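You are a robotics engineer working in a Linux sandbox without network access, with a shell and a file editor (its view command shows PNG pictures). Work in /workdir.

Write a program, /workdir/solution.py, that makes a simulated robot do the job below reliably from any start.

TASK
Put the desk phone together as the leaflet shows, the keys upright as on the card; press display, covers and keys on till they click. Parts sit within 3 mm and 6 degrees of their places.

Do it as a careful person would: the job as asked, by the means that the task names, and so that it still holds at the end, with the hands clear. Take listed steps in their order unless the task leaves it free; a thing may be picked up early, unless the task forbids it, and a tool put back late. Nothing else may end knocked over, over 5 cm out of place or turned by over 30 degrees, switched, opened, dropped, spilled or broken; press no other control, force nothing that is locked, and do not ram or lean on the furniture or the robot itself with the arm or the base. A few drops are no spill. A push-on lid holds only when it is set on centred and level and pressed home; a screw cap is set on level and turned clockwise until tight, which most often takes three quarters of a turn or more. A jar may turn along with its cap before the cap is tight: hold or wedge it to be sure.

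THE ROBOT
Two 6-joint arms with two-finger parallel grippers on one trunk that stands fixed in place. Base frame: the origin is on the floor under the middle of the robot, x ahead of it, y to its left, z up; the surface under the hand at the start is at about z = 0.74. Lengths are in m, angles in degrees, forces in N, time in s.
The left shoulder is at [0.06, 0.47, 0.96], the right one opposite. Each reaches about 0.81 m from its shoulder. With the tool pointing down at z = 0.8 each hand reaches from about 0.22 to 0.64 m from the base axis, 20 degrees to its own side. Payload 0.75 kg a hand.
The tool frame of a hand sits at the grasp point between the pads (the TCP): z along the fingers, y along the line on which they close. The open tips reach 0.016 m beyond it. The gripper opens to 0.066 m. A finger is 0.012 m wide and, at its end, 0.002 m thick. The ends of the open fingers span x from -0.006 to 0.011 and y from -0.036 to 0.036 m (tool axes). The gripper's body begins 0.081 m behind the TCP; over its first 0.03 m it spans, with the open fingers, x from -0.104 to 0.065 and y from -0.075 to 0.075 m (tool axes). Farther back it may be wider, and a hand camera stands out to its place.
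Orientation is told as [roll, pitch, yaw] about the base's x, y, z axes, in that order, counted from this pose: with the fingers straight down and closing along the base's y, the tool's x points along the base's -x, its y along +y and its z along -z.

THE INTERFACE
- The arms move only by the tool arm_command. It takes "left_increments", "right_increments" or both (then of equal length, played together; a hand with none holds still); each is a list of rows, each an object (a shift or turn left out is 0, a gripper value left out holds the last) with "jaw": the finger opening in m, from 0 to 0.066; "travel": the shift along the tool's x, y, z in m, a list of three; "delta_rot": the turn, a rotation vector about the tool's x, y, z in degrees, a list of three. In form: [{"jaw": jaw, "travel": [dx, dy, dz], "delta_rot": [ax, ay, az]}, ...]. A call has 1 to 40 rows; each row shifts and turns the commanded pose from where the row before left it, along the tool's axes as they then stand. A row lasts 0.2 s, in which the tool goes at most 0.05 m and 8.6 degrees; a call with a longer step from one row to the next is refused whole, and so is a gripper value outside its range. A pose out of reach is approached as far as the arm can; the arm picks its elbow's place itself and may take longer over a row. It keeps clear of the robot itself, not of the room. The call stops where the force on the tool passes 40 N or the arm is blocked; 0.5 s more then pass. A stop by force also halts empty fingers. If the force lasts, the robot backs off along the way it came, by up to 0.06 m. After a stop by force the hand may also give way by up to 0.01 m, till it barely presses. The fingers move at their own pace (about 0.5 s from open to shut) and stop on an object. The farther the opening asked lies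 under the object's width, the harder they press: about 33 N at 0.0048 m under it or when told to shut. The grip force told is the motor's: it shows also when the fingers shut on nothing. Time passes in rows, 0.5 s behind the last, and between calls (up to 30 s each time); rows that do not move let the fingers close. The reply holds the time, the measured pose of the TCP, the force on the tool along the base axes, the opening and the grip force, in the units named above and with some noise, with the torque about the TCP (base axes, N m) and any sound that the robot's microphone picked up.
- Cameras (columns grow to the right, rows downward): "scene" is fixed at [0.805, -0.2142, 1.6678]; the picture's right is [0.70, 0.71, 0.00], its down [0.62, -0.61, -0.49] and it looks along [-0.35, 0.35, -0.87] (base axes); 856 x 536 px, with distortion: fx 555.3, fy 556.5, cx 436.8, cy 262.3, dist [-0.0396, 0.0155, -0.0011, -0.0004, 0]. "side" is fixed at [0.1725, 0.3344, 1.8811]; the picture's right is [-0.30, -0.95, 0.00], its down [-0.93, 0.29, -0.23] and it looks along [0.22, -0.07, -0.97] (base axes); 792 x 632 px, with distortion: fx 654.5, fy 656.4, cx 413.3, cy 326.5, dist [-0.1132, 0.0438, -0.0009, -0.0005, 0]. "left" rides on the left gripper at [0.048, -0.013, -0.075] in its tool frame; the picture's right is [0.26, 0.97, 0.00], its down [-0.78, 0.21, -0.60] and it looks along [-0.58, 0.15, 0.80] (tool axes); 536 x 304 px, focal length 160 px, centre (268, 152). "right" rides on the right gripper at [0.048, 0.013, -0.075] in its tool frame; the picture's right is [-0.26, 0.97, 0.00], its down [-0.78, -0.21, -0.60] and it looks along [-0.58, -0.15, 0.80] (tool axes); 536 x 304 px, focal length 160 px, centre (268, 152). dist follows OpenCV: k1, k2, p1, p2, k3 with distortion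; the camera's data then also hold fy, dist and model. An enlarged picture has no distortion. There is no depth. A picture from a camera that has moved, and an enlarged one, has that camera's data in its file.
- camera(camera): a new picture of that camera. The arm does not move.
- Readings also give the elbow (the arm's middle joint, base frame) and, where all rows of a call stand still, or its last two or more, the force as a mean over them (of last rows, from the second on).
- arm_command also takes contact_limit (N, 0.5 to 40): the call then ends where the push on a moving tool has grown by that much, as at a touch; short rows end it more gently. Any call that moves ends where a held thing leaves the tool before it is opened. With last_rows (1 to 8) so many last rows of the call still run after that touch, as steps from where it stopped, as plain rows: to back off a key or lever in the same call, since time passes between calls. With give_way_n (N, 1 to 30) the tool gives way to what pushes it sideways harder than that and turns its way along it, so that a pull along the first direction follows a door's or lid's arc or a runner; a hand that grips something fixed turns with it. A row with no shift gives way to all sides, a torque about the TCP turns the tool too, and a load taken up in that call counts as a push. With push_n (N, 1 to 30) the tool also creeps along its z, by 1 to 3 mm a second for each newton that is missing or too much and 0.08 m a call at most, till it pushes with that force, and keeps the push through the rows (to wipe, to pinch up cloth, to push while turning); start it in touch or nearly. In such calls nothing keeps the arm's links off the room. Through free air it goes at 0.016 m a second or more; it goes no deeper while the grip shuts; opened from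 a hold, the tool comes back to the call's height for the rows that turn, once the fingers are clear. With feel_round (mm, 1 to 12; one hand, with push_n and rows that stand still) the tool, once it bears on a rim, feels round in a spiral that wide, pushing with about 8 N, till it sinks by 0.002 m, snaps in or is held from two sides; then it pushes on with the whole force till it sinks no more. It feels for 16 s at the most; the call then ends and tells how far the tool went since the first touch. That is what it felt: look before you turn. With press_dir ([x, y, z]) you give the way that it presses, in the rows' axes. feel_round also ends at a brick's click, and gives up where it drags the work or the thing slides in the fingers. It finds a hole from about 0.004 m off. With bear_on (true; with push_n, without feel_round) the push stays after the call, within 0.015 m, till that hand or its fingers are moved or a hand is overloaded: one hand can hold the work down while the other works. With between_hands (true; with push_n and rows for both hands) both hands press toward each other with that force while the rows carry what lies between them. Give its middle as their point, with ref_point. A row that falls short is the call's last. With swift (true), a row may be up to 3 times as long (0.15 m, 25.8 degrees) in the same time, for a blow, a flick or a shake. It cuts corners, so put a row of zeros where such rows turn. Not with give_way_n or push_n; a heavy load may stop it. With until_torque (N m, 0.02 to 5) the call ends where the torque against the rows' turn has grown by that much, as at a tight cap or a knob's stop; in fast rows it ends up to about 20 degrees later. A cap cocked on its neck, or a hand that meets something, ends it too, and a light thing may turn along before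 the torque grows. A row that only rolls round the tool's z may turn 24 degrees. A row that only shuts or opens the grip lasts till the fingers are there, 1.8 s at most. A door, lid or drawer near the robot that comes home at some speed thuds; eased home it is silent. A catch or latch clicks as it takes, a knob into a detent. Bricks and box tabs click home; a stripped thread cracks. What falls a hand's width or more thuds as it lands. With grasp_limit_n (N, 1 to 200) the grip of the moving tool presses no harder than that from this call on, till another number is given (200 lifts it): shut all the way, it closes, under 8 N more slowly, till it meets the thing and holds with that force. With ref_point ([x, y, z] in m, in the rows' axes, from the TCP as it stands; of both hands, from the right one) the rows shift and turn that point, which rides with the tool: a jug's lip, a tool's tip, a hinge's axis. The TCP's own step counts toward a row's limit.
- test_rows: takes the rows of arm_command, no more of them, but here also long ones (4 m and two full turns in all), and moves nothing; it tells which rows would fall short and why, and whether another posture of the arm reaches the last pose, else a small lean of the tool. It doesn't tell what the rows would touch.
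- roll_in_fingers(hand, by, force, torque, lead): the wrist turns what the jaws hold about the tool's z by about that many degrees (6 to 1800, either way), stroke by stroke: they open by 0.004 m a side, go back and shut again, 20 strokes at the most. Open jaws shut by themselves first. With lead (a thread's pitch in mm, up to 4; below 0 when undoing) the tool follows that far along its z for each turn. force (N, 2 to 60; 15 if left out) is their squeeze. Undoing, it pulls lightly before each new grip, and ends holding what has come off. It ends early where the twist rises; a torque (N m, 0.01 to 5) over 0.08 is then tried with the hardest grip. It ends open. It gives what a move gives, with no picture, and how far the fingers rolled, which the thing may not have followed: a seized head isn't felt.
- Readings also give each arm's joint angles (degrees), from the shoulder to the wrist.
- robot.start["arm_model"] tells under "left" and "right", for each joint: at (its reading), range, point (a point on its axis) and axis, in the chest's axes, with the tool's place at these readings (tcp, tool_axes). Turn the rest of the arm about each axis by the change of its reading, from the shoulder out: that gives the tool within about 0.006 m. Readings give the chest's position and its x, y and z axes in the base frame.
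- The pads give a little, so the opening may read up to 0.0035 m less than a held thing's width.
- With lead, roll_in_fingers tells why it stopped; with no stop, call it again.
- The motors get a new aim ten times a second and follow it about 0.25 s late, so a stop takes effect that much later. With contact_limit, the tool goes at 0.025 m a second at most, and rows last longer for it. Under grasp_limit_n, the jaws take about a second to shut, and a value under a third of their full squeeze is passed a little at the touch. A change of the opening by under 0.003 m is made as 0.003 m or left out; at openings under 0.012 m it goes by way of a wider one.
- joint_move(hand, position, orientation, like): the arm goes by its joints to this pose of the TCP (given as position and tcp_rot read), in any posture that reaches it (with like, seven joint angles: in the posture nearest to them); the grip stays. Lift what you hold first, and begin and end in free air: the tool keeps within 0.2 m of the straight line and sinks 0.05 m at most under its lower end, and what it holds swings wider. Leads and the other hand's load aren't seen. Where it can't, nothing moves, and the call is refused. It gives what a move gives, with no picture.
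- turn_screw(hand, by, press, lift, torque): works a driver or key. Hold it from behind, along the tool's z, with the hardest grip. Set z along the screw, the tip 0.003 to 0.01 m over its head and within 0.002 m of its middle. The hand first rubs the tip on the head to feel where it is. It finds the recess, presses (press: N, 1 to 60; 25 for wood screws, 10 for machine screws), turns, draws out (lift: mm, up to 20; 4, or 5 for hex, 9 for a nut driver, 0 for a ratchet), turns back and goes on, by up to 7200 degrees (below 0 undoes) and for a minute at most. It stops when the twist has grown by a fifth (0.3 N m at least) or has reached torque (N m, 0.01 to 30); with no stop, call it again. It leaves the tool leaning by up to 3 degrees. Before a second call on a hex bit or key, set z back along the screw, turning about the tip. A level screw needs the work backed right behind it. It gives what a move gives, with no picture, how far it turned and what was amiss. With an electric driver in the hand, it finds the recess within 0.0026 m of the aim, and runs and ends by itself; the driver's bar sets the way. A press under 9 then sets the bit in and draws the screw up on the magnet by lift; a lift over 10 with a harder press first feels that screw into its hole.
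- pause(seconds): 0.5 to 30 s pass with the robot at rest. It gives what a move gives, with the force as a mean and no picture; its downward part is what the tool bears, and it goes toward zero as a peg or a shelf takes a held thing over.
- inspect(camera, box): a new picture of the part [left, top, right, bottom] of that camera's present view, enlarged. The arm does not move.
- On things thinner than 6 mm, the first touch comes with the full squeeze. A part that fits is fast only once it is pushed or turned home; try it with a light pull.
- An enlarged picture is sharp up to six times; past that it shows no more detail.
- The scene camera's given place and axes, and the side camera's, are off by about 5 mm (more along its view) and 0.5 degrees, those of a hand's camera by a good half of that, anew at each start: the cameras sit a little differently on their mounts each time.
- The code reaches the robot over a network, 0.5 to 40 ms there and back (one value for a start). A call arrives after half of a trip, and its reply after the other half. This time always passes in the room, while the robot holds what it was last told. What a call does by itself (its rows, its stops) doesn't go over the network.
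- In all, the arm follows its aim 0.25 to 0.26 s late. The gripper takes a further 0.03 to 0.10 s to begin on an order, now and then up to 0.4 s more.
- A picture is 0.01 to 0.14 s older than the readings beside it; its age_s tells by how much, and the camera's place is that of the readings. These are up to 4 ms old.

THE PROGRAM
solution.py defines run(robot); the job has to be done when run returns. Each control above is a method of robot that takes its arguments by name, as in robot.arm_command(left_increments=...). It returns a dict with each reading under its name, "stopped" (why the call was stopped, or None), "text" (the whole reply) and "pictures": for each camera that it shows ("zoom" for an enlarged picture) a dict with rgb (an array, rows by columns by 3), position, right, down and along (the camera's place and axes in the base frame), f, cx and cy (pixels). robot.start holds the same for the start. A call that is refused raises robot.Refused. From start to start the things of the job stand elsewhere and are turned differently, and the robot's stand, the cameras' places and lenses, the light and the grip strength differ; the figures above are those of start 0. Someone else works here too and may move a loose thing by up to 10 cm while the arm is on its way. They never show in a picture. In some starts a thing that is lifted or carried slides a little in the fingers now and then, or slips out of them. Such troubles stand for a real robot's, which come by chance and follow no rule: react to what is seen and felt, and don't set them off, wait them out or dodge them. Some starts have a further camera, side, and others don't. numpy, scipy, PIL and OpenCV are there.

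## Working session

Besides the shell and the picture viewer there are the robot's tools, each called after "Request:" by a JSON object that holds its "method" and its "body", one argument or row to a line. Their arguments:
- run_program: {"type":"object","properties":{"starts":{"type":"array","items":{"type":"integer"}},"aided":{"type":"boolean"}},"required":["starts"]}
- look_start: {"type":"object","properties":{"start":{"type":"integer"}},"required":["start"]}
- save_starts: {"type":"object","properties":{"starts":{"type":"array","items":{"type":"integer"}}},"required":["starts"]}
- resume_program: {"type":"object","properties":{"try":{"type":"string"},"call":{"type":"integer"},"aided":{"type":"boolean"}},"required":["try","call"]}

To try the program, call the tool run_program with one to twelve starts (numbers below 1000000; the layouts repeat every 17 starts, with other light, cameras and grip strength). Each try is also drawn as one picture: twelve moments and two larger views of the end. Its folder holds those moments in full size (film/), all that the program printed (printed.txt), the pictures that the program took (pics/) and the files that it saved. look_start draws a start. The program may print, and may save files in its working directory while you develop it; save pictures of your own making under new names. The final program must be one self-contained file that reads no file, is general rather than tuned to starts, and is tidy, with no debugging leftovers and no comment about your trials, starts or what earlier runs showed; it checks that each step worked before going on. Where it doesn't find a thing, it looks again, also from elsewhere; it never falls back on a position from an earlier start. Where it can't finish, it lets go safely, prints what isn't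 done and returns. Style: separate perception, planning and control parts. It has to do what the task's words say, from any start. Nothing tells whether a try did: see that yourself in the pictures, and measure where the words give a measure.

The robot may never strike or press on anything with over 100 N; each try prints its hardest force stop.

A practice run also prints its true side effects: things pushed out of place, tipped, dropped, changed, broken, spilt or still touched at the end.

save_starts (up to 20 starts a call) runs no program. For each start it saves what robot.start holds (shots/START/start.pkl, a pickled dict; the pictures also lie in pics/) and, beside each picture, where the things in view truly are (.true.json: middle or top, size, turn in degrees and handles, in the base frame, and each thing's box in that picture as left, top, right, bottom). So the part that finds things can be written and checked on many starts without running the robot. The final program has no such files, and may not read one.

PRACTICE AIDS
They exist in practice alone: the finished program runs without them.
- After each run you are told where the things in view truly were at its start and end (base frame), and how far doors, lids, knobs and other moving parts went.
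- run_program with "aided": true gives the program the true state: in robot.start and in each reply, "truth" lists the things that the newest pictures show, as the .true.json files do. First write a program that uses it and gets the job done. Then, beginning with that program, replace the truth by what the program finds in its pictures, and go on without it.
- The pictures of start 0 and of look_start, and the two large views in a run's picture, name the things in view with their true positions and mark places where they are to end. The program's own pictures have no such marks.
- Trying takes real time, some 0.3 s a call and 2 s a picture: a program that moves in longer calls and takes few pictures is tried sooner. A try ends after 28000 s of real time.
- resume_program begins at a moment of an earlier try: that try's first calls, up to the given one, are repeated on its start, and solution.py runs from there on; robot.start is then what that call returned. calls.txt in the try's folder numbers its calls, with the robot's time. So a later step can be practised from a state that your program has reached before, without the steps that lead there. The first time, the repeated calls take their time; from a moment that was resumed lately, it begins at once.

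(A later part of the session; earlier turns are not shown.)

```bash
cd /workdir; cat src/g_control.py
```

```text
# ======================================================================================
# Control
# ======================================================================================

class Trouble(Exception):
    """A step did not work out; the table has to be looked over before another try."""


class Link:
    """The robot's calls, and the newest readings that they gave."""

    def __init__(self, robot):
        self.robot, self.readings = robot, robot.start
        self.clicks = 0

    def call(self, name, **arguments):
        try:
            reply = getattr(self.robot, name)(**arguments)
        except self.robot.Refused as refusal:
            raise Trouble(f"{name} was refused: {refusal}") from refusal
        if "left_position" in reply:
            self.readings = reply
        self.clicks += any(sound in str(reply.get("heard")) for sound in ("snap", "click"))
        return reply


class Arm:
    """Moves one arm in true coordinates, making up for its joints' friction."""

    OPEN = 66.0
    STILL = {"travel": [0, 0, 0]}
    LEAST_MOVE = np.array([0.03, 0.05, 0.1, 0.08, 0.08, 0.15]) * DEG
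    LEARNING = np.array([0.2, 0.6, 0.3, 0.25, 0.3, 0.2])  # share of a miss that is put down to the lag
    STIFFNESS = np.array([300, 330, 200, 100, 100, 50]) * 1000.0  # N mm per radian

    def __init__(self, link, side):
        self.link, self.side, self.hand = link, side, Hand(side)
        self.lens = link.robot.start["pictures"][side]
        self.reading_bias = self.told_tool()[:3, 3] - self.hand.told_tool(self.lens)[:3, 3]
        self.aim = self.joints()  # what the motors were last told
        self.astray = True  # after a stop, the aim is known only roughly
        self.learnt_lag = np.zeros((2, 6))

    def reading(self, name):
        return self.link.readings[f"{self.side}_{name}"]

    def told_tool(self):
        turn = Rotation.from_euler("xyz", self.reading("tcp_rot"), degrees=True).as_matrix()
        return pose(1000 * np.array(self.reading("position")), turn @ FINGERS_DOWN)

    def joints(self):
        return self.hand.kinematics.joints(shifted(self.told_tool(), -self.reading_bias))

    def tool(self):
        return self.hand.tool(self.joints())

    def gap(self):
        return 1000 * self.reading("finger_gap")

    def force(self):
        return np.array(self.link.readings.get(f"{self.side}_mean force", self.reading("contact_force")))

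    # ---- pictures ----

    def picture(self, points=None, margin=0.0):
        """The whole view, or the part of it that holds the points and a margin round them."""
        if points is None:
            return self.link.call("camera", camera=self.side)["pictures"][self.side]
        whole = self.blank_view()
        pixels = whole.pixels(points)
        border = margin * whole.f / norm(points - whole.eye).min()
        low, high = np.maximum(pixels.min(0) - border, 0), np.minimum(pixels.max(0) + border, whole.size)
        half = whole.size / 2 * np.clip(((high - low) / whole.size).max(), 1 / 6, 1)
        middle = np.clip((low + high) / 2, half, whole.size - half)
        frame = np.r_[middle - half, middle + half].round().astype(int)
        return self.link.call("inspect", camera=self.side, box=frame.tolist())["pictures"]["zoom"]

    def blank_view(self):
        """What the camera covers as the hand now stands, without taking a picture."""
        view = View(self.lens, self.tool() @ self.hand.mount)
        view.tool = self.tool()
        Fingers(self.gap()).cover(view, view.tool)
        return view

    def look(self, points=None, margin=0.0):
        picture = self.picture(points, margin)
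        offset = self.told_tool()[:3, 3] - self.hand.told_tool(picture)[:3, 3]
        self.reading_bias = self.reading_bias + 0.1 * np.clip(offset - self.reading_bias, -0.5, 0.5)
        return self.hand.view(picture, self.gap())

    # ---- motion ----

    def lag(self, q):
        """How far each joint trails its aim while its angle falls (row 0) or rises (row 1)."""
        load = (self.hand.kinematics.UPPER * np.sin(q[1]) + self.hand.kinematics.FORE * np.sin(q[1] + q[2]) - 450) / 100
        usual = np.array([[-0.13, -2.35 - 0.5 * load, -0.9 - 0.1 * load, -0.13, -0.25, -0.18],
                          [0.17, -0.18 - 0.16 * load, 0.03 - 0.05 * load, 0.17, 0.22, 0.2]])
        return usual * DEG + self.learnt_lag

    def play(self, aims, jaw=None, rest=0):
        """Sends joint aims as rows. Returns False if a stop cut them short."""
        rows, kinematics = [], self.hand.kinematics
        for aim in aims:
            aim = np.minimum(aim, kinematics.HIGHEST - 0.1 * DEG)
            before, after = kinematics.tool(self.aim), kinematics.tool(aim)
            distance, angle = gap_between(before, after)
            count = int(max(distance / 49, angle / (8.5 * DEG))) + 1
            shift, turn = (after - before)[:3, 3] / count, rot_vector(inverse(before) @ after) / count
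            for i in range(count):
                axes = before[:3, :3] @ rot(i * turn)
                rows.append({"travel": (shift @ axes / 1000).tolist(), "delta_rot": (turn / DEG).tolist()})
            self.aim = aim
        rows += [self.STILL] * max(rest, 0 if rows else 1)
        if jaw is not None:
            rows[0] = {**rows[0], "jaw": float(np.clip(jaw, 0, self.OPEN)) / 1000}
        for first in range(0, len(rows), 40):
            reply = self.link.call("arm_command", **{f"{self.side}_increments": rows[first:first + 40]})
            if reply["stopped"] or "out of reach" in reply["text"]:
                self.aim, self.astray = self.joints(), True
                return False
        return True

    def jump(self, tool):
        """A move through free air that also sets the motors' aim to a known value."""
        aim = self.hand.joints(tool)
        told = self.hand.kinematics.tool(aim)
        angles = Rotation.from_matrix(told[:3, :3] @ FINGERS_DOWN).as_euler("xyz", degrees=True)
        self.link.call("joint_move", hand=self.side, position=(told[:3, 3] / 1000).tolist(), orientation=angles.tolist())
        self.aim, self.astray = aim, False

    def follow(self, path, jaw=None, rest=0, extra=np.zeros(6)):
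        """Leads the joints along a path; one that has next to no way to go is left alone."""
        stands, aim, aims = self.joints(), self.aim, []
        rising, run = np.zeros(6, int), np.zeros(6)
        for q in path:
            moves = np.abs(q - stands) > self.LEAST_MOVE
            now = np.where(moves, q > stands, rising)
            run = np.where(now == rising, run, 0) + moves * np.abs(q - stands)
            rising, stands = now, np.where(moves, q, stands)
            aim = np.where(moves, q + self.lag(q)[rising, np.arange(6)] + extra, aim)
            aims.append(aim)
        if not self.play(aims, jaw, rest):
            return False
        miss = np.clip(stands - self.joints(), -0.9 * DEG, 0.9 * DEG) * (run > 0.6 * DEG) * (self.force()[2] < 4)
        self.learnt_lag[rising, np.arange(6)] += self.LEARNING * miss
        self.learnt_lag = np.clip(self.learnt_lag, -1.5 * DEG, 1.5 * DEG)
        return True

    def move(self, target, stride=35, jaw=None, rest=0):
        return self.follow(self.hand.line(self.tool(), target, stride), jaw, rest)

    def fine_step(self, target, point, lever):
        """The joint step to a near pose that leaves the elbow alone, and what each joint does.

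        A turn counts as much as the shift that it makes at the end of the lever.
        """
        tool, weight = self.tool(), np.repeat((1.0, lever), 3)
        slopes = self.hand.slopes(self.joints(), point) * weight[:, None] * (1, 1, 0, 1, 1, 1)
        wanted = weight * step_from(target @ inverse(tool), carry(tool, point))
        return np.linalg.lstsq(slopes, wanted, rcond=1e-6)[0], slopes

    def line_up(self, target, point, lever, tolerance, tries):
        """Sets waist and wrist so that the shoulder alone will lower the tool to the target.

        Shoulder and elbow jump when they reverse, so they take no part.
        """
        extra = np.zeros(6)
        for _ in range(tries):
            before = self.joints()
            step, slopes = self.fine_step(target, point, lever)
            step[1] = 0
            if norm(slopes @ step) < tolerance or not self.follow([before + step], extra=extra):
                return
            done = self.joints() - before
            extra = np.where(np.abs(done) < 0.4 * np.abs(step), extra + np.clip(step - done, -0.2 * DEG, 0.2 * DEG), 0)

    def lower(self, target, point):
        """Lowers the point to the target's height by the shoulder alone. Returns what is left."""
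        def above():
            return (carry(self.tool(), point) - carry(target, point))[2]

        if above() > 0.4:
            q = self.joints()
            step = np.eye(6)[1] * above() / -self.hand.slopes(q, point)[2, 1]
            self.follow([q + share * step for share in eased(above() / 4)])
        return above()

    def push(self, newtons, point):
        """Bears down harder with a point that already rests on something."""
        step = -newtons * self.hand.slopes(self.joints(), point)[2] / self.STIFFNESS
        return self.play([self.aim + step / 2, self.aim + step], rest=1)

    def feel_round(self, radius):
        """Lets the robot feel for the hole under the load. Its aim is then where it stands."""
        down = self.told_tool()[:3, :3].T @ -UP
        self.link.call("arm_command", **{f"{self.side}_increments": [self.STILL] * 2},
                       push_n=8, feel_round=radius, press_dir=down.tolist())
        self.aim, self.astray = self.joints(), True

    def relax(self):
        """Takes any push off, so that the joints' friction alone holds the arm."""
        q = self.joints()
        self.play([(self.aim + q + self.lag(q).mean(0)) / 2, q + self.lag(q).mean(0)])

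    def grip(self, jaw):
        self.play([], jaw)
        return self.gap()
```

```bash
cd /workdir; cat src/j_work.py
```

```text
class Handler:
    """Takes parts up and sets them down, guided by the working hand's camera."""

    SQUEEZE = 6.0

    def __init__(self, crew):
        self.crew, self.scene, self.planner = crew, crew.scene, crew.planner

    def see_lying(self, thing, frame, doubt):
        """Where a part truly lies that is expected at a pose."""
        kind = thing.kind
        view = self.crew.arm.look(carry(frame, kind.shape.corners), 3 * doubt + 2)
        turn = min(doubt, 100 / kind.size)
        prior = spread((doubt, doubt, 1.3), (0.4, 0.4, turn) if kind.shape.lies_flat(frame) else turn)
        pivot, others = carry(frame, kind.shape.middle), self.scene.bodies(thing)
        fit = locate([view], [(kind.shape, frame)], pivot, prior, others)
        shown("lying " + thing.name, view, [(kind.shape, fit.motion @ frame)], round(fit.support, 2), off(fit.motion @ frame, frame))  #D
        frame = fit.motion @ frame
        thing.lost = fit.support < Surveyor.ENOUGH - 0.05
        check = not thing.lost and doubt > 2 and not turns_to_go(frame)
        if check and kind.name == "key":
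            name, upright = read_key(view, frame)
            thing.lost = name != thing.name if name else fit.support < Surveyor.ENOUGH + 0.05
            frame = upright if name and kind.turns == 1 else frame
        elif check and kind.turns == 1:
            reverse = frame @ pose(turn=rot_z(np.pi))
            rival = refine([view], [(kind.shape, reverse)], pivot, prior, others)
            note("    reverse", round(rival.support, 2))  #D
            frame = rival.motion @ reverse if rival.support > fit.support + 0.015 else frame
        if thing.lost:
            raise Trouble(f"the {thing.name} is not where it was")
        return frame

    def see_held(self, view, doubt):
        """Finds how the load sits in the fingers; a long slide has to show clearly. Tells if it was found."""
        self.crew.check_grip()
        load, tool = self.crew.load, view.tool
        shape = load.thing.kind.shape
        snug, slid = (locate([view], [(shape, tool @ load.held)], carry(tool, Fingers.TIP),
                             spread((slide, 0.5, slide), (0.8, 2 * slide, 0.8), tool)) for slide in (1, doubt))
        fit = slid if slid.support > snug.support + 0.1 or snug.support < Surveyor.ENOUGH else snug
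        held = inverse(tool) @ fit.motion @ tool @ load.held
        shown("held " + load.thing.name, view, [(shape, tool @ held)], round(fit.support, 2), off(held, load.held))  #D
        if fit.support >= Surveyor.ENOUGH:
            load.held = held
        return fit.support >= Surveyor.ENOUGH

    def look_at_load(self):
        corners = carry(self.crew.load_pose(), self.crew.load.thing.kind.shape.corners)
        return any(self.see_held(self.crew.arm.look(corners, 4 + 2 * doubt), doubt) for doubt in (4, 8))

    def take(self, thing, plan):
        """Grips a part. Returns no load if it lies so differently that a new plan is due."""
        arm, grasp = self.crew.use(plan.side), plan.grasp
        over = carry(plan.start, thing.kind.shape.corners)[:, 2].max() - carry(plan.start @ grasp.tool, Fingers.TIP)[2]
        opening = self.planner.opening(thing, grasp, plan.start, 3)
        self.crew.travel(backed_off(plan.start @ grasp.tool, max(over + 28, 42)))
        frame = self.see_lying(thing, plan.start, 4)
        self.scene.enter(thing, thing.kind.shape.settled(frame @ inverse(plan.start) @ thing.frame))
        distance, angle = gap_between(frame, plan.start)
        if distance > 8 or angle > 15 * DEG:
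            return None
        arm.move(backed_off(frame @ grasp.tool, over + 8), 15, opening)
        target = self.see_lying(thing, frame, 1.5) @ grasp.tool
        self.close_in(target)
        error = step_from(inverse(arm.tool()) @ target, Fingers.TIP)
        gap = arm.grip(grasp.width - self.SQUEEZE)
        note("grip", thing.name, "open", opening, error[:3], error[3:] / DEG, "gap %.1f" % gap)  #D
        if not grasp.width - 4 < gap < grasp.span + 2:
            self.let_go(opening)
            raise Trouble(f"the {thing.name} was not gripped")
        return Load(thing, grasp, motion_from(error * (1, 0, 1, 0, 1, 0), Fingers.TIP) @ inverse(grasp.tool))

    def close_in(self, target):
        """Brings the open fingers down to a pose. If they sink past it, they come again."""
        arm, height = self.crew.arm, 3.5
        for last in (False, False, True):
            arm.move(backed_off(target, height), 8)
            arm.line_up(target, Fingers.TIP, 30, 0.9, 3)
            left = arm.lower(target, Fingers.TIP)
            if left > 1:
                left = arm.lower(target, Fingers.TIP)
            if left > -1.5 or last:
                return
            note("    again %.1f" % left)  #D
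            height -= left
            arm.move(backed_off(target, height + 7), 8)

    def pick(self, thing, plan):
        self.crew.load = self.take(thing, plan)
        if self.crew.load:
            self.move_load(raised(self.crew.load_pose(), 22), 12)
        return self.crew.load

    def let_go(self, opening):
        arm = self.crew.arm
        arm.relax()
        arm.grip(opening)
        self.crew.load = None
        arm.move(raised(arm.tool(), 35), 15)

    def carry_to(self, frame):
        self.crew.travel(frame @ inverse(self.crew.load.held))

    def move_load(self, frame, stride):
        self.crew.arm.move(frame @ inverse(self.crew.load.held), stride)
        self.crew.check_grip()

    def set_down(self, frame, blind=False):
        """Leaves the load on the table. One that is not seen in the fingers is looked for anew."""
        arm, load = self.crew.arm, self.crew.load
        self.carry_to(raised(frame, 20))
        seen = not blind and not load.grasp.askew and self.look_at_load()
        self.move_load(raised(frame, 3), 10)
        left = arm.lower(raised(frame, -2) @ inverse(load.held), load.held[:3, 3])
        note("set down", "left %.1f" % left, off(self.crew.load_pose(), frame))  #D
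        if seen and left > 7:
            self.scene.map.block(load.thing.kind.shape, frame)
            self.move_load(raised(frame, 40), 10)
            raise Trouble(f"something lies where the {load.thing.name} was to be set down")
        load.thing.frame = load.thing.kind.shape.resting(self.crew.load_pose())
        if not seen or turns_to_go(frame):
            load.thing.fall(load.thing.frame)
        self.let_go(self.planner.opening(load.thing, load.grasp, load.thing.frame, 3))

    def put_away(self):
        """Frees the hand by leaving its load on a clear spot; if that has twisted, as if it had not."""
        load = self.crew.load
        frame = self.planner.resting_place(self.crew.working, load.thing, load.present_grasp())
        twisted = frame is None
        if twisted:
            load.held = inverse(load.grasp.tool)
            frame = self.planner.resting_place(self.crew.working, load.thing, load.grasp)
        self.set_down(load.thing.frame if frame is None else frame, twisted)

    def slide_tub(self, plan):
        note("PLAN tub", plan.side, off(plan.end, plan.start), describe(plan))  #D
        tub = self.scene.tub
        load = self.take(tub, plan)
        if load:
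            arm = self.crew.arm
            arm.move(plan.end @ inverse(levelled(tub.frame)) @ arm.tool(), 6)
            self.scene.enter(tub, plan.end)
            self.let_go(self.planner.opening(tub, plan.grasp, plan.end, 3))
            tub.lost = True


class Fitter(Handler):
    """Brings parts to their seats in the phone and presses them home."""

    PLAY = spread((0.7, 0.7, 0.1), (0.05, 0.05, 0.4))  # of the board in the tub
    HARDEST_PUSH = 31.0

    # ---- seeing ----

    def see_phone(self, view, thing, home, doubt, screens=()):
        """Finds the phone near where it was thought to be. Returns a part's seat as it shows."""
        scene, view = self.scene, self.crew.past_load(view)
        pivot, phone = (scene.base(thing).frame @ home)[:3, 3], scene.phone()
        fit = locate([view], [part.body for part in phone], pivot, spread((doubt, doubt, 1.2), (0.4, 0.4, doubt / 3)), screens)
        shown("phone", view, [(p.kind.shape, fit.motion @ p.frame) for p in phone], round(fit.support, 2), int(fit.samples), step_text(fit.motion, pivot), screens=screens)  #D
        if fit.support < 0.45:
            scene.tub.lost = True
            raise Trouble("the phone is not where it was")
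        seen = {}
        for carrier in {scene.carrier(part) for part in phone}:
            mine, others = ([(part.kind.shape, fit.motion @ part.frame) for part in phone
                             if (scene.carrier(part) is carrier) == own] for own in (True, False))
            own = refine([view], mine, pivot, self.PLAY, [*others, *screens], reaches=(5, 3))
            note("    group", carrier.name, round(own.support, 2), int(own.samples), step_text(own.motion, pivot))  #D
            seen[carrier] = own.motion @ fit.motion @ carrier.frame
        scene.enter(scene.tub, levelled(seen[scene.tub]))
        if scene.board in seen:
            seat = pose(scene.board.kind.seat)
            play = step_from(inverse(seen[scene.tub] @ seat) @ seen[scene.board], np.zeros(3))
            most = np.array([1.2, 1.2, 0, 0, 0, 0.8 * DEG])
            scene.enter(scene.board, scene.tub.frame @ seat @ motion_from(np.clip(play, -most, most), np.zeros(3)))
            note("    play", st(play))  #D
        return seen[scene.base(thing)] @ home

    def see_from_afar(self, home):
        """Finds the seat from where the load is clear of the phone, wherever that may have been put."""
        crew, thing = self.crew, self.crew.load.thing
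        seat = self.scene.base(thing).frame @ home
        if thing.kind.broad:
            crew.travel(self.planner.outlook(crew.working, crew.arm.blank_view(), thing, crew.load.held, seat))
        else:
            self.carry_to(raised(seat, TABLE + 54 - seat[2, 3]))
        if not self.look_at_load():
            raise Trouble(f"the {thing.name} does not show in the fingers")
        near = carry(seat, thing.kind.shape.corners)
        view = crew.arm.look(self.scene.tub.corners, 15) if thing.kind.broad else crew.arm.look(near, 65)
        seat = self.see_phone(view, thing, home, 4)
        if not self.planner.can_seat(crew.working, thing, crew.load.present_grasp(), seat):
            raise Trouble(f"the {thing.name} can't be fitted as it is held")
        return seat

    def see_close(self, home, doubt):
        """Sees the load and its seat in one picture."""
        crew, thing = self.crew, self.crew.load.thing
        frames = self.scene.base(thing).frame @ home, crew.load_pose()
        view = crew.arm.look(np.vstack([carry(frame, thing.kind.shape.corners) for frame in frames]), 26)
        if not self.see_held(view, 3):
            self.look_at_load()
        return self.see_phone(view, thing, home, doubt)

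    def height_over(self, seat):
        """How far the load is above its seat, by its middle or, less strictly, by its highest corner."""
        kind = self.crew.load.thing.kind
        heights = (carry(self.crew.load_pose(), kind.shape.corners) - carry(seat, kind.shape.corners))[:, 2]
        return max(heights.mean(), heights.max() - 0.025 * kind.size)

    def is_down(self, seat, home):
        """Whether the load has sunk into its seat, which it may have dragged along."""
        kind = self.crew.load.thing.kind

        def aside(seat):
            return not kind.broad and norm((self.crew.load_pose() - seat)[:2, 3]) > 4.5

        self.look_at_load()
        note("  sunk", off(self.crew.load_pose(), seat), "height %.1f" % self.height_over(seat), truly(self.crew.load.thing))  #D
        return self.height_over(seat) < kind.rest + 2 and not (aside(seat) and aside(self.see_close(home, 5)))

    def check_seat(self, view, thing, home, clicked=False):
        """Makes sure that a part lies in its seat. If it does not, notes where it is."""
        shape, seat = thing.kind.shape, self.see_phone(view, thing, home, 3, [thing.body])
        others = [other.body for other in self.scene.phone() if other is not thing]
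        for doubt in (1.5, 6):
            fit = locate([view], [(shape, seat)], carry(seat, shape.middle), spread(doubt, doubt), others)
            shown("SEAT " + thing.name, view, [(shape, fit.motion @ seat)], round(fit.support, 2), off(fit.motion @ seat, seat), truly(thing), screens=others)  #D
            if fit.support >= Surveyor.ENOUGH:
                break
        miss = step_from(inverse(seat) @ fit.motion @ seat, shape.middle)
        near = norm(miss[:2]) < 2.8 and miss[2] < 5.5 and norm(miss[3:]) < 5 * DEG
        if not clicked and not (fit.support >= Surveyor.ENOUGH and near):
            thing.fall(seat)
            raise Trouble(f"the {thing.name} is not in its seat")
        thing.frame = self.scene.base(thing).frame @ home

    def check_again(self, thing):
        """Makes sure that a part which only lies in its seat is still there."""
        view = self.crew.look_at(carry(thing.frame, thing.kind.shape.middle), 170, thing.corners, 35)
        if view:
            self.check_seat(view, thing, inverse(self.scene.base(thing).frame) @ thing.frame)

    # ---- fitting ----

    def insert(self, thing, home):
        """Puts the load into its seat, which is given in the frame of what it sits on."""
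        crew, kind, clicks = self.crew, thing.kind, self.crew.link.clicks

        def clicked():
            return kind.clicks and crew.link.clicks > clicks

        self.bring_home(home, clicked)
        thing.frame, thing.fitted = self.scene.base(thing).frame @ home, clicked()
        self.let_go(self.planner.opening(thing, crew.load.present_grasp(), thing.frame, 1.5))
        crew.arm.move(raised(crew.arm.tool(), 25 + 0.5 * kind.size), jaw=Arm.OPEN, rest=1)
        self.check_seat(crew.arm.look(thing.corners, 35), thing, home, clicked())
        for _ in range(3):
            if kind.clicks and not clicked():
                self.press_with_fingertips(thing, home, clicked)
        if kind.clicks and not clicked():
            raise Trouble(f"the {thing.name} does not click in")
        thing.fitted = True

    def bring_home(self, home, clicked):
        """Gets the load down into its seat and presses it, if it is held near where that is done."""
        crew, load = self.crew, self.crew.load
        kind, presses = load.thing.kind, 0
        for attempt in range(5):
            seat = self.corner_in(home, attempt) if load.thing is self.scene.board else self.sink_in(home)
            down = clicked() or self.is_down(seat, home)
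            if not down and self.height_over(seat) < kind.feels:
                note("  feel")  #D
                crew.arm.feel_round(4)
                down = clicked() or self.is_down(seat, home)
            if down and kind.clicks and norm(carry(inverse(load.held), Fingers.TIP)[:2] - kind.press_at) < 20:
                self.press(Fingers.TIP, clicked)
                presses += 1
            crew.arm.relax()
            if clicked() or (down and presses != 1):
                return
            self.move_load(raised(crew.load_pose(), kind.entry + 10), 8)
        raise Trouble(f"the {load.thing.name} does not go in")

    def sink_in(self, home):
        """Lines the load up over its seat and lowers it as far as it goes. Returns the seat."""
        arm, load = self.crew.arm, self.crew.load
        kind, seat = load.thing.kind, self.see_from_afar(home)
        if kind.broad:
            self.carry_to(raised(seat, TABLE + 50 - seat[2, 3]))
        self.move_load(raised(seat, kind.entry + 4), 8 if kind.broad else 12)
        note("  near", off(self.crew.load_pose(), seat))  #D
        seat = self.see_close(home, 1.5)
        target, point = seat @ inverse(load.held), load.held[:3, 3]
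        arm.line_up(raised(target, kind.entry), point, max(0.7 * kind.size, 25), 0.45, 6)
        note("  lined up", off(self.crew.load_pose(), seat))  #D
        arm.lower(raised(target, kind.entry - 3), point)
        height, before = (self.crew.load_pose() - seat)[2, 3], np.inf
        while height > 0.5 and before - height > 1.5:
            note("    down", off(self.crew.load_pose(), seat))  #D
            self.move_load(raised(seat, max(height - 5, -2)), 5)
            height, before = (self.crew.load_pose() - seat)[2, 3], height
        return seat

    def corner_in(self, home, attempt):
        """Dips one corner of the load into the bay, slides it home there and lets the rest down."""
        crew, kind, seat = self.crew, self.crew.load.thing.kind, self.see_from_afar(home)
        half, hand = kind.shape.high[:2], crew.arm.hand

        def cornered(sign, back, depth, slant):
            turn = slant * 13 / (2 * half - 10) * sign
            dipped = turned_about(np.r_[sign * half, 0], (-turn[1], turn[0], 0))
            return seat @ shifted(dipped, np.r_[-sign * back, kind.entry - depth])

        signs = sorted(np.array([(1, 1), (1, -1), (-1, 1), (-1, -1)]),
                       key=lambda sign: -hand.room(cornered(sign, 0, 0, 1) @ inverse(crew.load.held)))
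        sign = signs[attempt % 2]
        self.carry_to(cornered(sign, 10, -5, 1))
        for back, depth, slant in ((8, 7, 1), (2, 7, 1), (-3, 7, 1), (-4, 7.5, 0.55), (-4.5, 8, 0),
                                   (-2.5, kind.entry - 4, 0), (-2, kind.entry + 1, 0)):
            self.move_load(cornered(sign, back, depth, slant), 4)
            note("    corner", sign, back, depth, slant, carry(inverse(seat) @ crew.load_pose(), np.r_[sign * half, 0]) - np.r_[sign * half, 0], off(crew.load_pose(), cornered(sign, back, depth, slant)))  #D
        return seat

    def press(self, point, clicked):
        """Bears down ever harder with a point of the tool till the part clicks."""
        arm = self.crew.arm
        for count in range(10):
            if clicked() or (count > 2 and arm.force()[2] > self.HARDEST_PUSH) or not arm.push(4.5, point):
                break
        note("  pushes", count, arm.force(), clicked())  #D

    def press_with_fingertips(self, thing, home, clicked):
        crew, kind = self.crew, thing.kind
        spot = np.r_[kind.press_at, kind.shape.high[2] + kind.rest]
        planned = carry(thing.frame, spot)
        side, tool = self.planner.pressing(planned, crew.working)
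        arm = crew.use(side)
        crew.travel(raised(tool, 35), rest=1)
        seat = self.see_phone(arm.look(thing.corners, 40), thing, home, 3, [thing.body])
        tool = shifted(tool, carry(seat, spot) - planned)
        arm.grip(0)
        arm.move(raised(tool, 5), 10)
        arm.line_up(tool, Fingers.TIP, 20, 0.8, 3)
        arm.lower(raised(tool, -2), Fingers.TIP)
        note("  fingertips", side, off(arm.tool(), tool))  #D
        self.press(Fingers.TIP, clicked)
        arm.relax()
        arm.move(raised(arm.tool(), 35), 12)
        thing.frame = self.scene.base(thing).frame @ home
```

```bash
cd /workdir; cat src/k_run.py src/c_parts.py; cat dev/u2.py; cat dev/sol_dev.py
```

```text
class Job:
    """Goes through the leaflet's steps, and looks the table over whenever one goes wrong."""

    TRIES = 8  # for each part
    MISHAPS = (Trouble, ValueError, ArithmeticError)  # a useless picture can also upset the arithmetic

    def __init__(self, robot):
        self.crew = Crew(robot)
        self.scene, self.planner = self.crew.scene, self.crew.planner
        self.surveyor, self.fitter = Surveyor(self.crew), Fitter(self.crew)

    def prepare(self):
        self.crew.start()
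        self.surveyor.calibrate()
        self.surveyor.find(self.scene.things.values())
        checkpoint("survey", self.crew)  #D

    def look_for(self, thing):
        if thing.fell:
            self.surveyor.recover(thing)
        self.surveyor.find([thing])
        if thing.lost and thing.frame is not None and not thing.fitted:
            self.surveyor.recover(thing)
        if thing.lost:
            raise Trouble(f"the {thing.name} is not to be found")

    def make_ready(self):
        """Sees to it that the hands are empty, and that the tub is known and within easy reach."""
        self.look_for(self.scene.tub)
        if self.crew.load:
            self.fitter.put_away()
        shift = self.planner.tub_shift()
        if shift:
            self.fitter.slide_tub(shift)
            self.look_for(self.scene.tub)

    def install(self, thing):
        """Takes a part to its seat, by way of other spots if it has to be gripped anew."""
        covered = [self.scene.things[name] for name in thing.kind.shuts_in]
        for _ in range(7):
            self.look_for(thing)
            hides_them = covered and not thing.kind.shape.lies_flat(thing.frame)
            for part in () if hides_them else covered:
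                self.fitter.check_again(part)
            plan = self.planner.plan(thing)
            if plan.side is None:
                thing.fall(thing.frame)
                raise Trouble(f"there is no way to take the {thing.name}")
            note("PLAN", thing.name, plan.side, "home" if plan.home else plan.end[:2, 3], "cost %.1f" % plan.cost, describe(plan))  #D
            if not self.fitter.pick(thing, plan):
                continue
            if not plan.home:
                self.fitter.set_down(plan.end)
            elif hides_them:
                self.fitter.put_away()
            else:
                self.fitter.insert(thing, inverse(self.scene.base(thing).frame) @ plan.end)
                return
        raise Trouble(f"the {thing.name} did not get to its place")

    def missing(self):
        return [self.scene.things[name] for name in ORDER if not self.scene.things[name].fitted]

    def assemble(self):
        """Fits all parts in order; only a key that gives trouble waits for the other keys."""
        setbacks = collections.Counter()
        while missing := self.missing():
            keys = list(itertools.takewhile(lambda part: part.kind.name == "key", missing))
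            thing = min(keys, key=lambda key: setbacks[key] // 2, default=missing[0])
            if setbacks[thing] >= self.TRIES:
                raise Trouble(f"the {thing.name} could not be fitted")
            try:
                self.make_ready()
                self.install(thing)
                checkpoint(thing.name, self.crew)  #D
            except self.MISHAPS as trouble:
                note("TROUBLE", trouble, "" if isinstance(trouble, Trouble) else "BUG " + __import__("traceback").format_exc())  #D
                checkpoint("trouble%d" % setbacks.total(), self.crew)  #D
                print(f"Setback with the {thing.name}: {trouble}")
                setbacks[thing] += 1

    def finish(self):
        """Leaves the hands empty and clear of the table, and tells what is done."""
        for _ in range(3):
            with contextlib.suppress(*self.MISHAPS):
                if self.crew.load:
                    self.fitter.put_away()
                self.crew.park()
        names = ", ".join(thing.name for thing in self.missing())
        print(f"Not fitted: {names}" if names else "The phone is put together.")


def run(robot):
    robot = Rec(robot)  #D
    job = Job(robot)
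    try:
        job.prepare()
        job.assemble()
    except Job.MISHAPS as trouble:
        print("Giving up:", trouble)
    job.finish()
    summary(job)  #D


def stem_place(column, row):
    """Middle of a key stem on the board; row 0 lies next to the display."""
    return np.array([-12 + 26.0 * (column - 1), -32 + 23.0 * (1.5 - row)])


TUB = Shape([
    box((210, 180), (0.5, 24), soft=1, foot=0.3, step=HUE, hollows=(
        box((52.6, 174.8), (6, 25), (-76.1, 0), soft=1, step=LIT),
        box((146.8, 174.8), (6, 25), (29, 0), soft=1, step=LIT))),
    *[box((129.5, 4.5), (6, 8.5), (29, y), foot=0, weight=0.6, step=LIT) for y in (75, 12, -32, -75)],
    cylinder(46.5, (6, 9.5), (-76, -28), foot=0, step=LIT,
             hollows=(cylinder(39, (0, 20), (-76, -28), foot=0, step=LIT),)),
    box((28.5, 22.5), (6, 10.7), (-76, 20), foot=0, step=LIT,
        hollows=(box((23, 17), (0, 20), (-76, 20), foot=0, step=LIT),)),
], spacing=3)
BOARD = Shape([
    box((145, 173), (0, 1.6), foot=0.3),
    box((77.4, 91.3), (1.6, 14.4), (-12, -32), soft=0.3, foot=0),
    *[box((8, 5.3), (14.4, 22.6), stem_place(c, r), soft=1, foot=0) for c in range(3) for r in range(4)],
    box((30, 7), (1.6, 8.4), (0, 55), soft=1, foot=0),
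    box((22, 50), (1.6, 13.4), (52, -10), soft=0.4, foot=0),
    box((14, 14), (1.6, 3.4), (52, -58), foot=0),
], spacing=3)
KEYPAD_COVER = Shape([
    box((151.7, 180), (5, 13), soft=0.8, foot=0.5, step=LIT, hollows=(
        box((98.8, 38.8), (0, 14), (0, 55), soft=0.8, step=LIT),
        box((79.8, 93.7), (0, 14), (-12.1, -31.9), soft=0.8, step=LIT)))], spacing=3)
CRADLE_COVER = Shape([
    box((58, 180), (5, 18), soft=1.2, foot=0.5, step=HUE, hollows=(
        box((47.4, 49.6), (9, 19), (0, 58.1), soft=1.2, step=LIT),
        box((47.4, 37.5), (9, 19), (0, -64), soft=1.2, step=LIT),
        box((16.5, 11.3), (0, 19), (0, 20), soft=1.2, step=LIT)))],
    [box((35.6, 2.2), (0, 18), (0, -2.35 - 5 * i), weight=0.3) for i in range(8)])
DISPLAY = Shape([box((96, 36), (0, 20), soft=1, foot=0.5)], [box((86, 27), (0, 20.2))], 2)
PLUNGER = Shape([box((22, 16), (0, 12), soft=1, foot=0.5),
                 box((14, 9), (12, 35), soft=1.4, foot=0)], spacing=1.2)
SPEAKER = Shape([cylinder(38, (0, 17), soft=1.4, foot=0.5)],
                [cylinder(32.8, (0, 17.2)), cylinder(10.5, (0, 17.2), weight=0.5)], 1.5)
KEY = Shape([box((19, 16), (0, 15), soft=1, foot=0.5)], spacing=0.9)
HANDSET = Shape([box((46, 47), (0, 22.6), (0, 58.5), soft=3.4),
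                 box((46, 35), (0, 22.6), (0, -64.5), soft=3.4),
                 box((36, 158), (17.6, 32), soft=3.4, foot=0.5, weight=0.3)])


@dataclass(frozen=True)
class Grip:
    """Two faces to hold a part by: the middle between them, and the way that they face."""
    place: tuple
    facing: float  # degrees about z; 0 closes along y
    width: float
    overlap: float  # how far the fingertips reach past the middle
    cost: float = 0.0
    slack: float = 0.0  # how far off the middle the faces still give a hold


@dataclass(eq=False)
class Kind:
    name: str
    shape: Shape
    tint: tuple = None  # lightness, blueness and greenness against the table's
    turns: int = 1  # in how many ways round it looks and fits the same
    seat: tuple = (0, 0, 0)  # its place in the tub
    entry: float = 0.0  # how far above its seat it first meets what guides it
    rest: float = 0.0  # how far above its seat it lies before it clicks in
    feels: float = np.inf  # up to what height above its seat it may be rubbed round to find it
    grips: tuple = ()
    press_at: tuple = (0, 0)  # where on its top a fingertip presses it home
    shuts_in: tuple = ()  # the loose parts that it covers

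    @property
    def size(self):
        return norm(self.shape.high[:2])

    @property
    def clicks(self):
        return self.rest > 0

    @property
    def broad(self):
        """In the fingers it hides most of the phone."""
        return self.shape.high[0] > 60

    @property
    def tumbles(self):
        """When it falls, it may come to lie on any face."""
        return self.size < 55

    @property
    def faces(self):
        """Turns that lay it on each of the faces on which it may lie, the upright one first."""
        turns = {tuple(turn[2]): turn for turn in QUARTER_TURNS}.values()
        return sorted(turns, key=turns_to_go)[:None if self.tumbles else 1]


KINDS = {kind.name: kind for kind in (
    Kind("tub", TUB, grips=(
        *[Grip((-47.1, y, 20), 90, 5.4, 4, abs(y) / 30) for y in (0, -60, 60)],
        *[Grip((-76, y, 20), 0, 2.6, 4, 3) for y in (-88.7, 88.7)])),
    Kind("board", BOARD, (-0.52, -0.2, 0.32), seat=(29, 0, 9), entry=15, feels=0, grips=(
        Grip((52, -10, 8.5), 90, 22, 4.5), Grip((52, -10, 10), 90, 22, 3, 2), Grip((52, -10, 8.5), 0, 50, 4.5, 3))),
    Kind("keypad cover", KEYPAD_COVER, (0.34, -0.32, -0.03), seat=(29, 0, 19), entry=8, rest=2, grips=(
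        Grip((52, 0, 10), 90, 48, 3.2), Grip((52, 0, 11), 90, 48, 2.5, 1), Grip((52, -30, 11), 90, 48, 2.5, 3),
        Grip((0, 25.3, 10), 0, 20.6, 3.5, 1)), press_at=(0, 23)),
    Kind("cradle cover", CRADLE_COVER, (-0.17, -0.28, -0.04), seat=(-76, 0, 19), entry=17, rest=2, feels=10, grips=(
        Grip((0, 0, 13), 90, 58, 5), *[Grip((0, y, 14.5), 90, 58, 3.5, 1 + abs(y) / 10) for y in (0, -25, 25)]),
         shuts_in=("speaker", "plunger")),
    Kind("handset", HANDSET, (-0.69, -0.35, -0.03), seat=(-76, 0, 29), entry=8, grips=(
        *[Grip((0, y, 27), 90, 36, 6.5, abs(y) / 10) for y in (0, -25, 20)],)),
    Kind("display", DISPLAY, (0.15, -0.38, 0.09), turns=2, seat=(29, 55, 11.3), entry=6.5, rest=2, grips=(
        Grip((0, 0, 14), 0, 36, 6),)),
    Kind("speaker", SPEAKER, (-0.49, -0.34, -0.03), turns=12, seat=(-76, -28, 6), entry=4, grips=(
        Grip((0, 0, 12.5), 0, 38, 4), Grip((0, 0, 13.5), 0, 38, 3, 1))),
    Kind("plunger", PLUNGER, (-0.47, -1.18, -0.43), turns=2, seat=(-76, 20, 6), entry=5, grips=(
        Grip((0, 0, 28), 0, 9, 6, slack=7), Grip((0, 0, 28), 90, 14, 6, slack=4.5),
        Grip((0, 0, 31), 0, 9, 3, 3), Grip((0, 0, 31), 90, 14, 4, 3))),
    Kind("key", KEY, (0.29, -0.44, 0), entry=7.4, rest=2, grips=(
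        Grip((0, 0, 11.5), 0, 16, 3.5, slack=8), Grip((0, 0, 11.5), 90, 19, 3.5, slack=6.5),
        Grip((0, 0, 12.3), 0, 16, 2.5, 1), Grip((0, 0, 12.3), 90, 19, 2.5, 1))),
)}
KEY_LAYOUT = "123456789*0#"
# The ink on the keys' tops in the layout's order, from none (.) to full (9); 1.5 cells a millimetre.
KEY_PRINTS = """
.................. .................. .................. .................. .................. ..................
........264....... ......146641...... .......2331....... .......13331...... .....1555553...... .......3553.......
.......4896....... ......599995...... ......599982...... .......49993...... .....1899995...... ......499994......
......29996....... .....18966981..... .....1897895...... .......69993...... .....1894342...... ......794597......
......13796....... .....19922991..... .....2881497...... ......186793...... .....188221....... .....1891265......
........796....... .....17823981..... ......111696...... ......394793...... .....1898972...... .....189211.......
........796....... .........696...... ........6993...... ......592893...... .....1896895...... .....1897872......
........795....... ........3992...... ........6982...... ......781893...... ......551597...... .....1898996......
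........795....... .......1894....... ........1696...... .....296.893...... ......11.497...... .....1992497......
........795....... ......1796........ .....276.497...... .....4951894...... .....2871497...... .....1991398......
........795....... ......4981........ .....3981597...... .....59989981..... .....3981597...... .....1892497......
........795....... .....18997761..... .....2995795...... .....47779971..... .....2996895...... ......798895......
........795....... .....29999981..... ......699982...... ........1893...... ......699981...... ......389971......
........232....... ......233333...... ......14542....... .........562...... .......2331....... .......121........
.................. .................. .................. .................. .................. ..................
..24.42.41.321.... ....23.3331232.... ...13211331332.... .....11.1..11..... .....4221212...... ...41232211122....
..251521331431.... ....33.42424.1.... ...2314331141..... ....322131234..... .....3254123...... ...423434223.22...
..234324451431.... ...144242334.1.... ...23.43421532.... ....411243434..... ....13254123...... ...333322423.22...
..113123.223343... ...11123331232.... ...143324314...... ....232331224..... ....3312132421.... ...22112.31132....
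.................. .................. ........11........ .....11........... .................. ..................
.................. .................. .................. .................. .................. ..................
......555554...... ......14663....... .......2442....... .................. .......1221....... ..................
.....1999998...... ......699994...... ......389994...... .................. ......289983...... .......11..11.....
......444797...... .....1895697...... ......797697...... .......1661....... ......798897...... .......783.683....
........1895...... .....1992397...... .....18932981..... .......1881....... .....18933981..... ......18921892....
........3992...... .....1796796...... .....18932981..... ...1...1881...1... .....18932991..... ......29812981....
........696....... ......499992...... .....18954981..... ..1762.1881.2671.. .....18932991..... ......497.497.....
.......2993....... ......796796...... ......6999981..... ..28995188148982.. .....18932981..... .....479857983....
.......4981....... .....1892397...... ......1565981..... ...269866658862... .....18932981..... ....1899999995....
.......796........ .....1991398...... ......11.2981..... .....25555552..... .....18932981..... .....399439941....
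......1894........ .....1893497...... ......7822981..... .....25555552..... .....18933981..... ....149934993.....
......2992........ ......799995...... ......797796...... ...268856668962... ......7977981..... ....5999999981....
......4991........ ......279861...... ......389982...... ..28984188159982.. ......499994...... ....389758974.....
......244......... ........11........ .......1221....... ..1762.1881.2671.. .......2442....... .....794.794......
.................. .................. .................. ...1...1881...1... .................. ....18921892......
...22112122112.... ....3423.223.3.... .3.41221212.21341. .......1881....... ..122.2211221221.. ....29812981......
...32331332222.... ....14.4.32423.... .32423144.243.13.. .......1661....... ..41324144211414.. ....386.387.......
...311322322231... ....14.4132341.... .14243.44..51.31.. .................. .14.235324421543.. .....11..11.......
.......31...11.... ....12.232.13..... ..41422121.3.2431. .................. ..33314..3321313.. ..................
.................. .................. .................. .................. ..........11...... ..................
"""


@functools.cache
def key_prints():
    """Each key's ink, 6 pixels a millimetre."""
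    rows = [line.split() for line in KEY_PRINTS.replace(".", "0").strip().splitlines()]
    prints = [column for bank in (rows[:20], rows[20:]) for column in zip(*bank)]
    return {label: cv2.resize(np.float32([list(row) for row in cells]), None, fx=4, fy=4, interpolation=cv2.INTER_CUBIC)
            for label, cells in zip(KEY_LAYOUT, prints)}


def printed_key(label):
    """The kind of one key: the outline of its digit shows as edges, and it has its own stem."""
    ink, strokes = cv2.resize(key_prints()[label], None, fx=3, fy=3), []
    for contour in cv2.findContours((ink > 4.4).astype(np.uint8), cv2.RETR_LIST, cv2.CHAIN_APPROX_NONE)[0]:
        flat = (contour[:, 0] + 0.5 - np.array(ink.shape[::-1]) / 2) * (1, -1) / 18
        points = np.c_[flat, np.full(len(flat), KEY.high[2])]
        if flat[:, 1].max() > -2.5:
            strokes.append((points[::13], unit(np.roll(points, 4, 0) - np.roll(points, -4, 0))[::13]))
    row, column = divmod(KEY_LAYOUT.index(label), 3)
    return replace(KINDS["key"], shape=Shape(KEY.solids, spacing=0.9, strokes=strokes), turns=1 if label.isdigit() else 2,
                   seat=np.add(KINDS["board"].seat, (*stem_place(column, row), 15.2)))


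PARTS = {name: kind for name, kind in KINDS.items() if name != "key"}
PARTS.update({f"key {label}": printed_key(label) for label in KEY_LAYOUT})
ORDER = ("board", "speaker", "plunger", "display", "cradle cover", "keypad cover",
         *(f"key {label}" for label in KEY_LAYOUT), "handset")
from lib import *
run,ck,a,b=sys.argv[1],sys.argv[2],int(sys.argv[3]),int(sys.argv[4])
job=restore(None,f'runs/{run}/ck/{ck}.ck')
f=open(f'runs/{run}/calls.pkl','rb')
while True:
    try: n,name,k,out=pickle.load(f)
    except EOFError: break
    if a<=n<=b:
        side=k.get('camera') or k.get('hand') or [s for s in('left','right') if s+'_increments' in k][0]
        if 'left_position' in out: job.crew.link.readings=out
        arm=job.crew.arms[side]; T=arm.tool()
        rows=k.get(side+'_increments',[])
        print(n,name,side,'rows',len(rows),'jaw',rows[0].get('jaw') if rows else '', 'tip',carry(T,Fingers.TIP),'gap %.1f'%arm.gap(),'gripF',out.get(side+'_finger_force'),'F',arm.force(),'t',out.get('time_s'),'q',arm.joints()/DEG, out.get('stopped') or '', out.get('heard') or '')
import sys; sys.path.insert(0,'/workdir/dev')
from lib import *
```

```bash
cd /workdir; for r in 019_start17 020_start27 020_start34 024_start38 025_start46; do echo == $r; grep -n -i "pop" runs/$r/log.txt runs/$r/calls.txt | head; done; sed -n 745,758p runs/025_start46/calls.txt | cut -c1-400
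```

```text
== 019_start17
runs/019_start17/log.txt:566:732   ! heard: pop
== 020_start27
runs/020_start27/log.txt:737:880   ! heard: pop
== 020_start34
runs/020_start34/log.txt:667:736   ! heard: pop
== 024_start38
runs/024_start38/log.txt:708:1064   ! heard: pop
== 025_start46
runs/025_start46/log.txt:591:751   ! heard: pop
runs/025_start46/log.txt:592:752   ! heard: pop
745 994.6 s arm_command
746 995.8 s arm_command
747 996.9 s arm_command
748 998.0 s arm_command
749 999.1 s arm_command
750 1000.3 s arm_command
751 1001.2 s arm_command
752 1002.4 s arm_command
753 1003.8 s arm_command
754 1004.9 s arm_command
755 1004.9 s inspect
756 1009.5 s arm_command
757 1009.5 s inspect
758 1011.0 s arm_command
```

```bash
cd /workdir; sed -n 555,572p runs/019_start17/log.txt | cut -c1-220; echo; sed -n 725,742p runs/020_start27/log.txt| cut -c1-220; echo; sed -n 655,672p runs/020_start34/log.txt| cut -c1-220; echo; sed -n 696,714p runs/024_start38/log.txt| cut -c1-220; echo; sed -n 578,598p runs/025_start46/log.txt| cut -c1-220
```

```text
713     play [0.0 0.1 -0.0|-0.0 -0.0 0.3]
719   lined up 1.80 [-1.9 0.2 7.0|-0.2 0.5 -0.2]
720     down [-2.5 -0.7 6.6|-0.4 0.6 0.0]
722 held key # 0.74 [-0.3 0.3 -1.6|0.1 -0.0 0.0]
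722   sunk [-1.8 0.1 4.8|-0.2 0.3 0.0] height 4.8 TRUE [ 42.2 -67.3] yaw 0 tilt 0 z [32. 47.]
722   feel
723   ! stopped in row 2 (left hand): it sank and bears again, or is held from two sides; the commanded pose is now the measured one
724 held key # 0.78 [0.2 -0.1 1.8|1.5 0.1 -0.1]
724   sunk [0.1 0.8 -0.1|1.2 0.2 0.0] height -0.1 TRUE [ 42.2 -66.3] yaw 0 tilt 0 z [25. 40.]
730   ! heard: snap
730   pushes 6 [ 2.7 -3.5 19.4] True
732   ! heard: pop
735 phone 0.71 872 [0.2 0.6 -0.2|0.2 0.4 -0.1]
735     group tub 0.83 112 [0.1 -1.2 0.0|-0.0 0.0 0.2]
735     group board 0.73 764 [-0.1 0.1 0.0|-0.0 0.0 -0.2]
735     play [-0.8 0.1 -0.0|-0.0 0.0 -0.1]
735 SEAT key # 0.73 [-0.1 0.1 0.2|0.1 0.1 0.1] TRUE [ 42.2 -66.3] yaw 0 tilt 0 z [24. 39.]
735 == checkpoint key # t=935

866     loose plunger 0.67 3
866     play [-0.3 -0.1 -0.1|-0.0 -0.0 0.0]
868   lined up 0.39 [1.1 0.4 9.6|0.1 -0.5 0.0]
869     down [0.8 0.8 8.2|0.3 -0.2 -0.3]
871 held key 9 0.81 [-0.0 0.6 -0.2|0.2 0.0 0.1]
871   sunk [1.0 1.6 8.1|0.5 -0.3 -0.1] height 8.1 
871   feel
872   ! stopped in row 2 (left hand): it sank and bears again, or is held from two sides; the commanded pose is now the measured one
873 held key 9 0.81 [0.1 -0.4 0.2|-0.0 -0.1 0.2]
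873   sunk [-1.3 -1.1 1.6|0.9 -1.3 -0.2] height 1.7 
878   ! heard: snap
878   pushes 5 [ 4.7 -8.2 14.2] True
880   ! heard: pop
883 phone 0.74 950 [-1.6 2.1 1.6|-0.7 0.2 -0.3]
883     group tub 0.68 77 [0.3 0.2 0.1|-0.0 -0.0 -0.2]
883     group board 0.76 882 [0.0 -0.0 -0.0|0.0 0.0 0.0]
883     loose speaker 0.0 0
883     loose plunger 0.0 0

724     group tub 0.86 99 [-0.1 0.1 -0.0|0.0 -0.0 0.1]
724     group board 0.75 380 [0.2 0.0 -0.1|-0.0 0.0 -0.0]
724     loose speaker 0.0 0
724     loose plunger 0.0 0
724     play [0.8 0.2 -0.1|-0.0 -0.0 0.0]
730   lined up 0.50 [0.3 1.0 9.0|0.4 -0.4 -0.1]
731     down [-0.0 0.2 6.8|0.2 -0.2 -0.4]
732     down [1.7 2.1 2.8|0.3 -0.2 0.0]
733   ! heard: snap
734 held key # 0.82 [0.1 -0.2 0.9|0.2 0.0 -0.1]
734   sunk [1.7 1.7 0.7|0.7 -0.5 0.2] height 0.7 TRUE [ 43.2 -66.3] yaw -1 tilt 1 z [24. 39.]
734   pushes 0 [ 4.2 -2.5 12.6] True
736   ! heard: pop
739 phone 0.7 881 [0.9 -0.5 -0.2|0.0 0.0 0.5]
739     group tub 0.74 116 [0.2 -1.6 0.0|0.0 -0.0 -0.1]
739     group board 0.74 750 [-0.2 -0.0 0.1|0.0 -0.0 -0.1]
739     loose speaker 0.0 0
739     loose plunger 0.0 0

1048 phone 0.74 836 [-0.2 -0.0 0.2|-0.4 0.2 -0.1]
1048     group board 0.73 789 [-0.0 0.0 -0.0|-0.0 0.0 -0.0]
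1048     group tub 0.86 48 [0.2 -0.0 -0.0|-0.0 -0.0 -0.0]
1048     play [-0.7 0.3 0.0|0.0 0.0 0.1]
1054   lined up [0.1 0.7 7.2|-0.0 -0.2 0.0]
1055     down [0.8 0.3 6.9|-0.1 -0.5 0.0]
1056     down [-0.7 0.4 3.4|0.1 -0.2 0.5]
1057     down [0.9 -0.8 0.6|-0.3 -0.2 0.1]
1059 held key # 0.76 [1.6 0.4 -1.2|0.2 -1.7 -0.4]
1059   sunk [2.6 -0.4 -0.7|0.0 -1.9 -0.4] height -0.7 TRUE [ 44.4 -67.3] yaw 0 tilt 2 z [25. 41.]
1062   ! heard: snap
1062   pushes 3 [ 1.1 -1.2 16.9] True
1064   ! heard: pop
1067 phone 0.73 1214 [1.5 -0.4 0.6|-0.4 0.5 -0.1]
1067     group board 0.74 1125 [0.1 0.1 -0.1|-0.0 -0.0 0.0]
1067     group tub 0.79 90 [-0.4 -0.4 0.0|0.0 -0.0 0.1]
1067     play [-0.2 0.8 -0.1|-0.0 0.0 -0.0]
1067 SEAT key # 0.76 [-0.5 -0.0 1.0|-0.4 -0.7 -0.0] TRUE [ 43.6 -65.2] yaw -1 tilt 0 z [24. 39.]
1067 == checkpoint key # t=1602

736     play [0.5 -0.6 0.1|-0.0 -0.0 -0.1]
737   near [0.1 0.7 8.0|0.7 -0.1 -0.3]
738 held key * 0.84 [0.1 -0.1 0.6|-0.3 -0.0 0.1]
738 phone 0.76 367 [-0.2 0.0 1.7|0.4 -0.1 0.0]
738     group board 0.73 227 [-0.0 -0.1 0.0|0.0 -0.0 -0.1]
738     group tub 0.84 141 [-0.0 0.2 0.0|-0.0 -0.0 0.0]
738     play [0.2 -0.6 0.0|-0.0 -0.0 -0.1]
741   lined up [0.2 -0.0 6.8|-0.3 0.1 -0.3]
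742     down [0.2 1.0 3.3|-0.1 0.1 -0.2]
744 held key * 0.82 [-0.0 -0.0 -0.2|-0.2 -0.1 -0.0]
744   sunk [-1.9 -2.0 2.5|-0.8 0.1 -0.1] height 2.5 TRUE [-10.2 -66.8] yaw -180 tilt 1 z [25. 41.]
750   ! heard: snap
750   pushes 6 [10.6 -5.4 28.4] True
751   ! heard: pop
752   ! heard: pop
755 phone 0.73 792 [2.9 -1.0 2.9|-0.6 -0.6 -0.4]
755     group board 0.79 644 [-0.1 -0.1 -0.0|-0.0 -0.0 -0.2]
755     group tub 0.77 159 [0.6 -0.4 -0.0|0.0 0.0 -0.3]
755     play [0.4 0.2 0.0|-0.0 0.0 0.0]
755 SEAT key * 0.84 [0.1 0.1 2.4|-0.0 -0.1 0.5] TRUE [ -8. -66.] yaw -179 tilt 0 z [25. 40.]
755 == checkpoint key * t=1005
```

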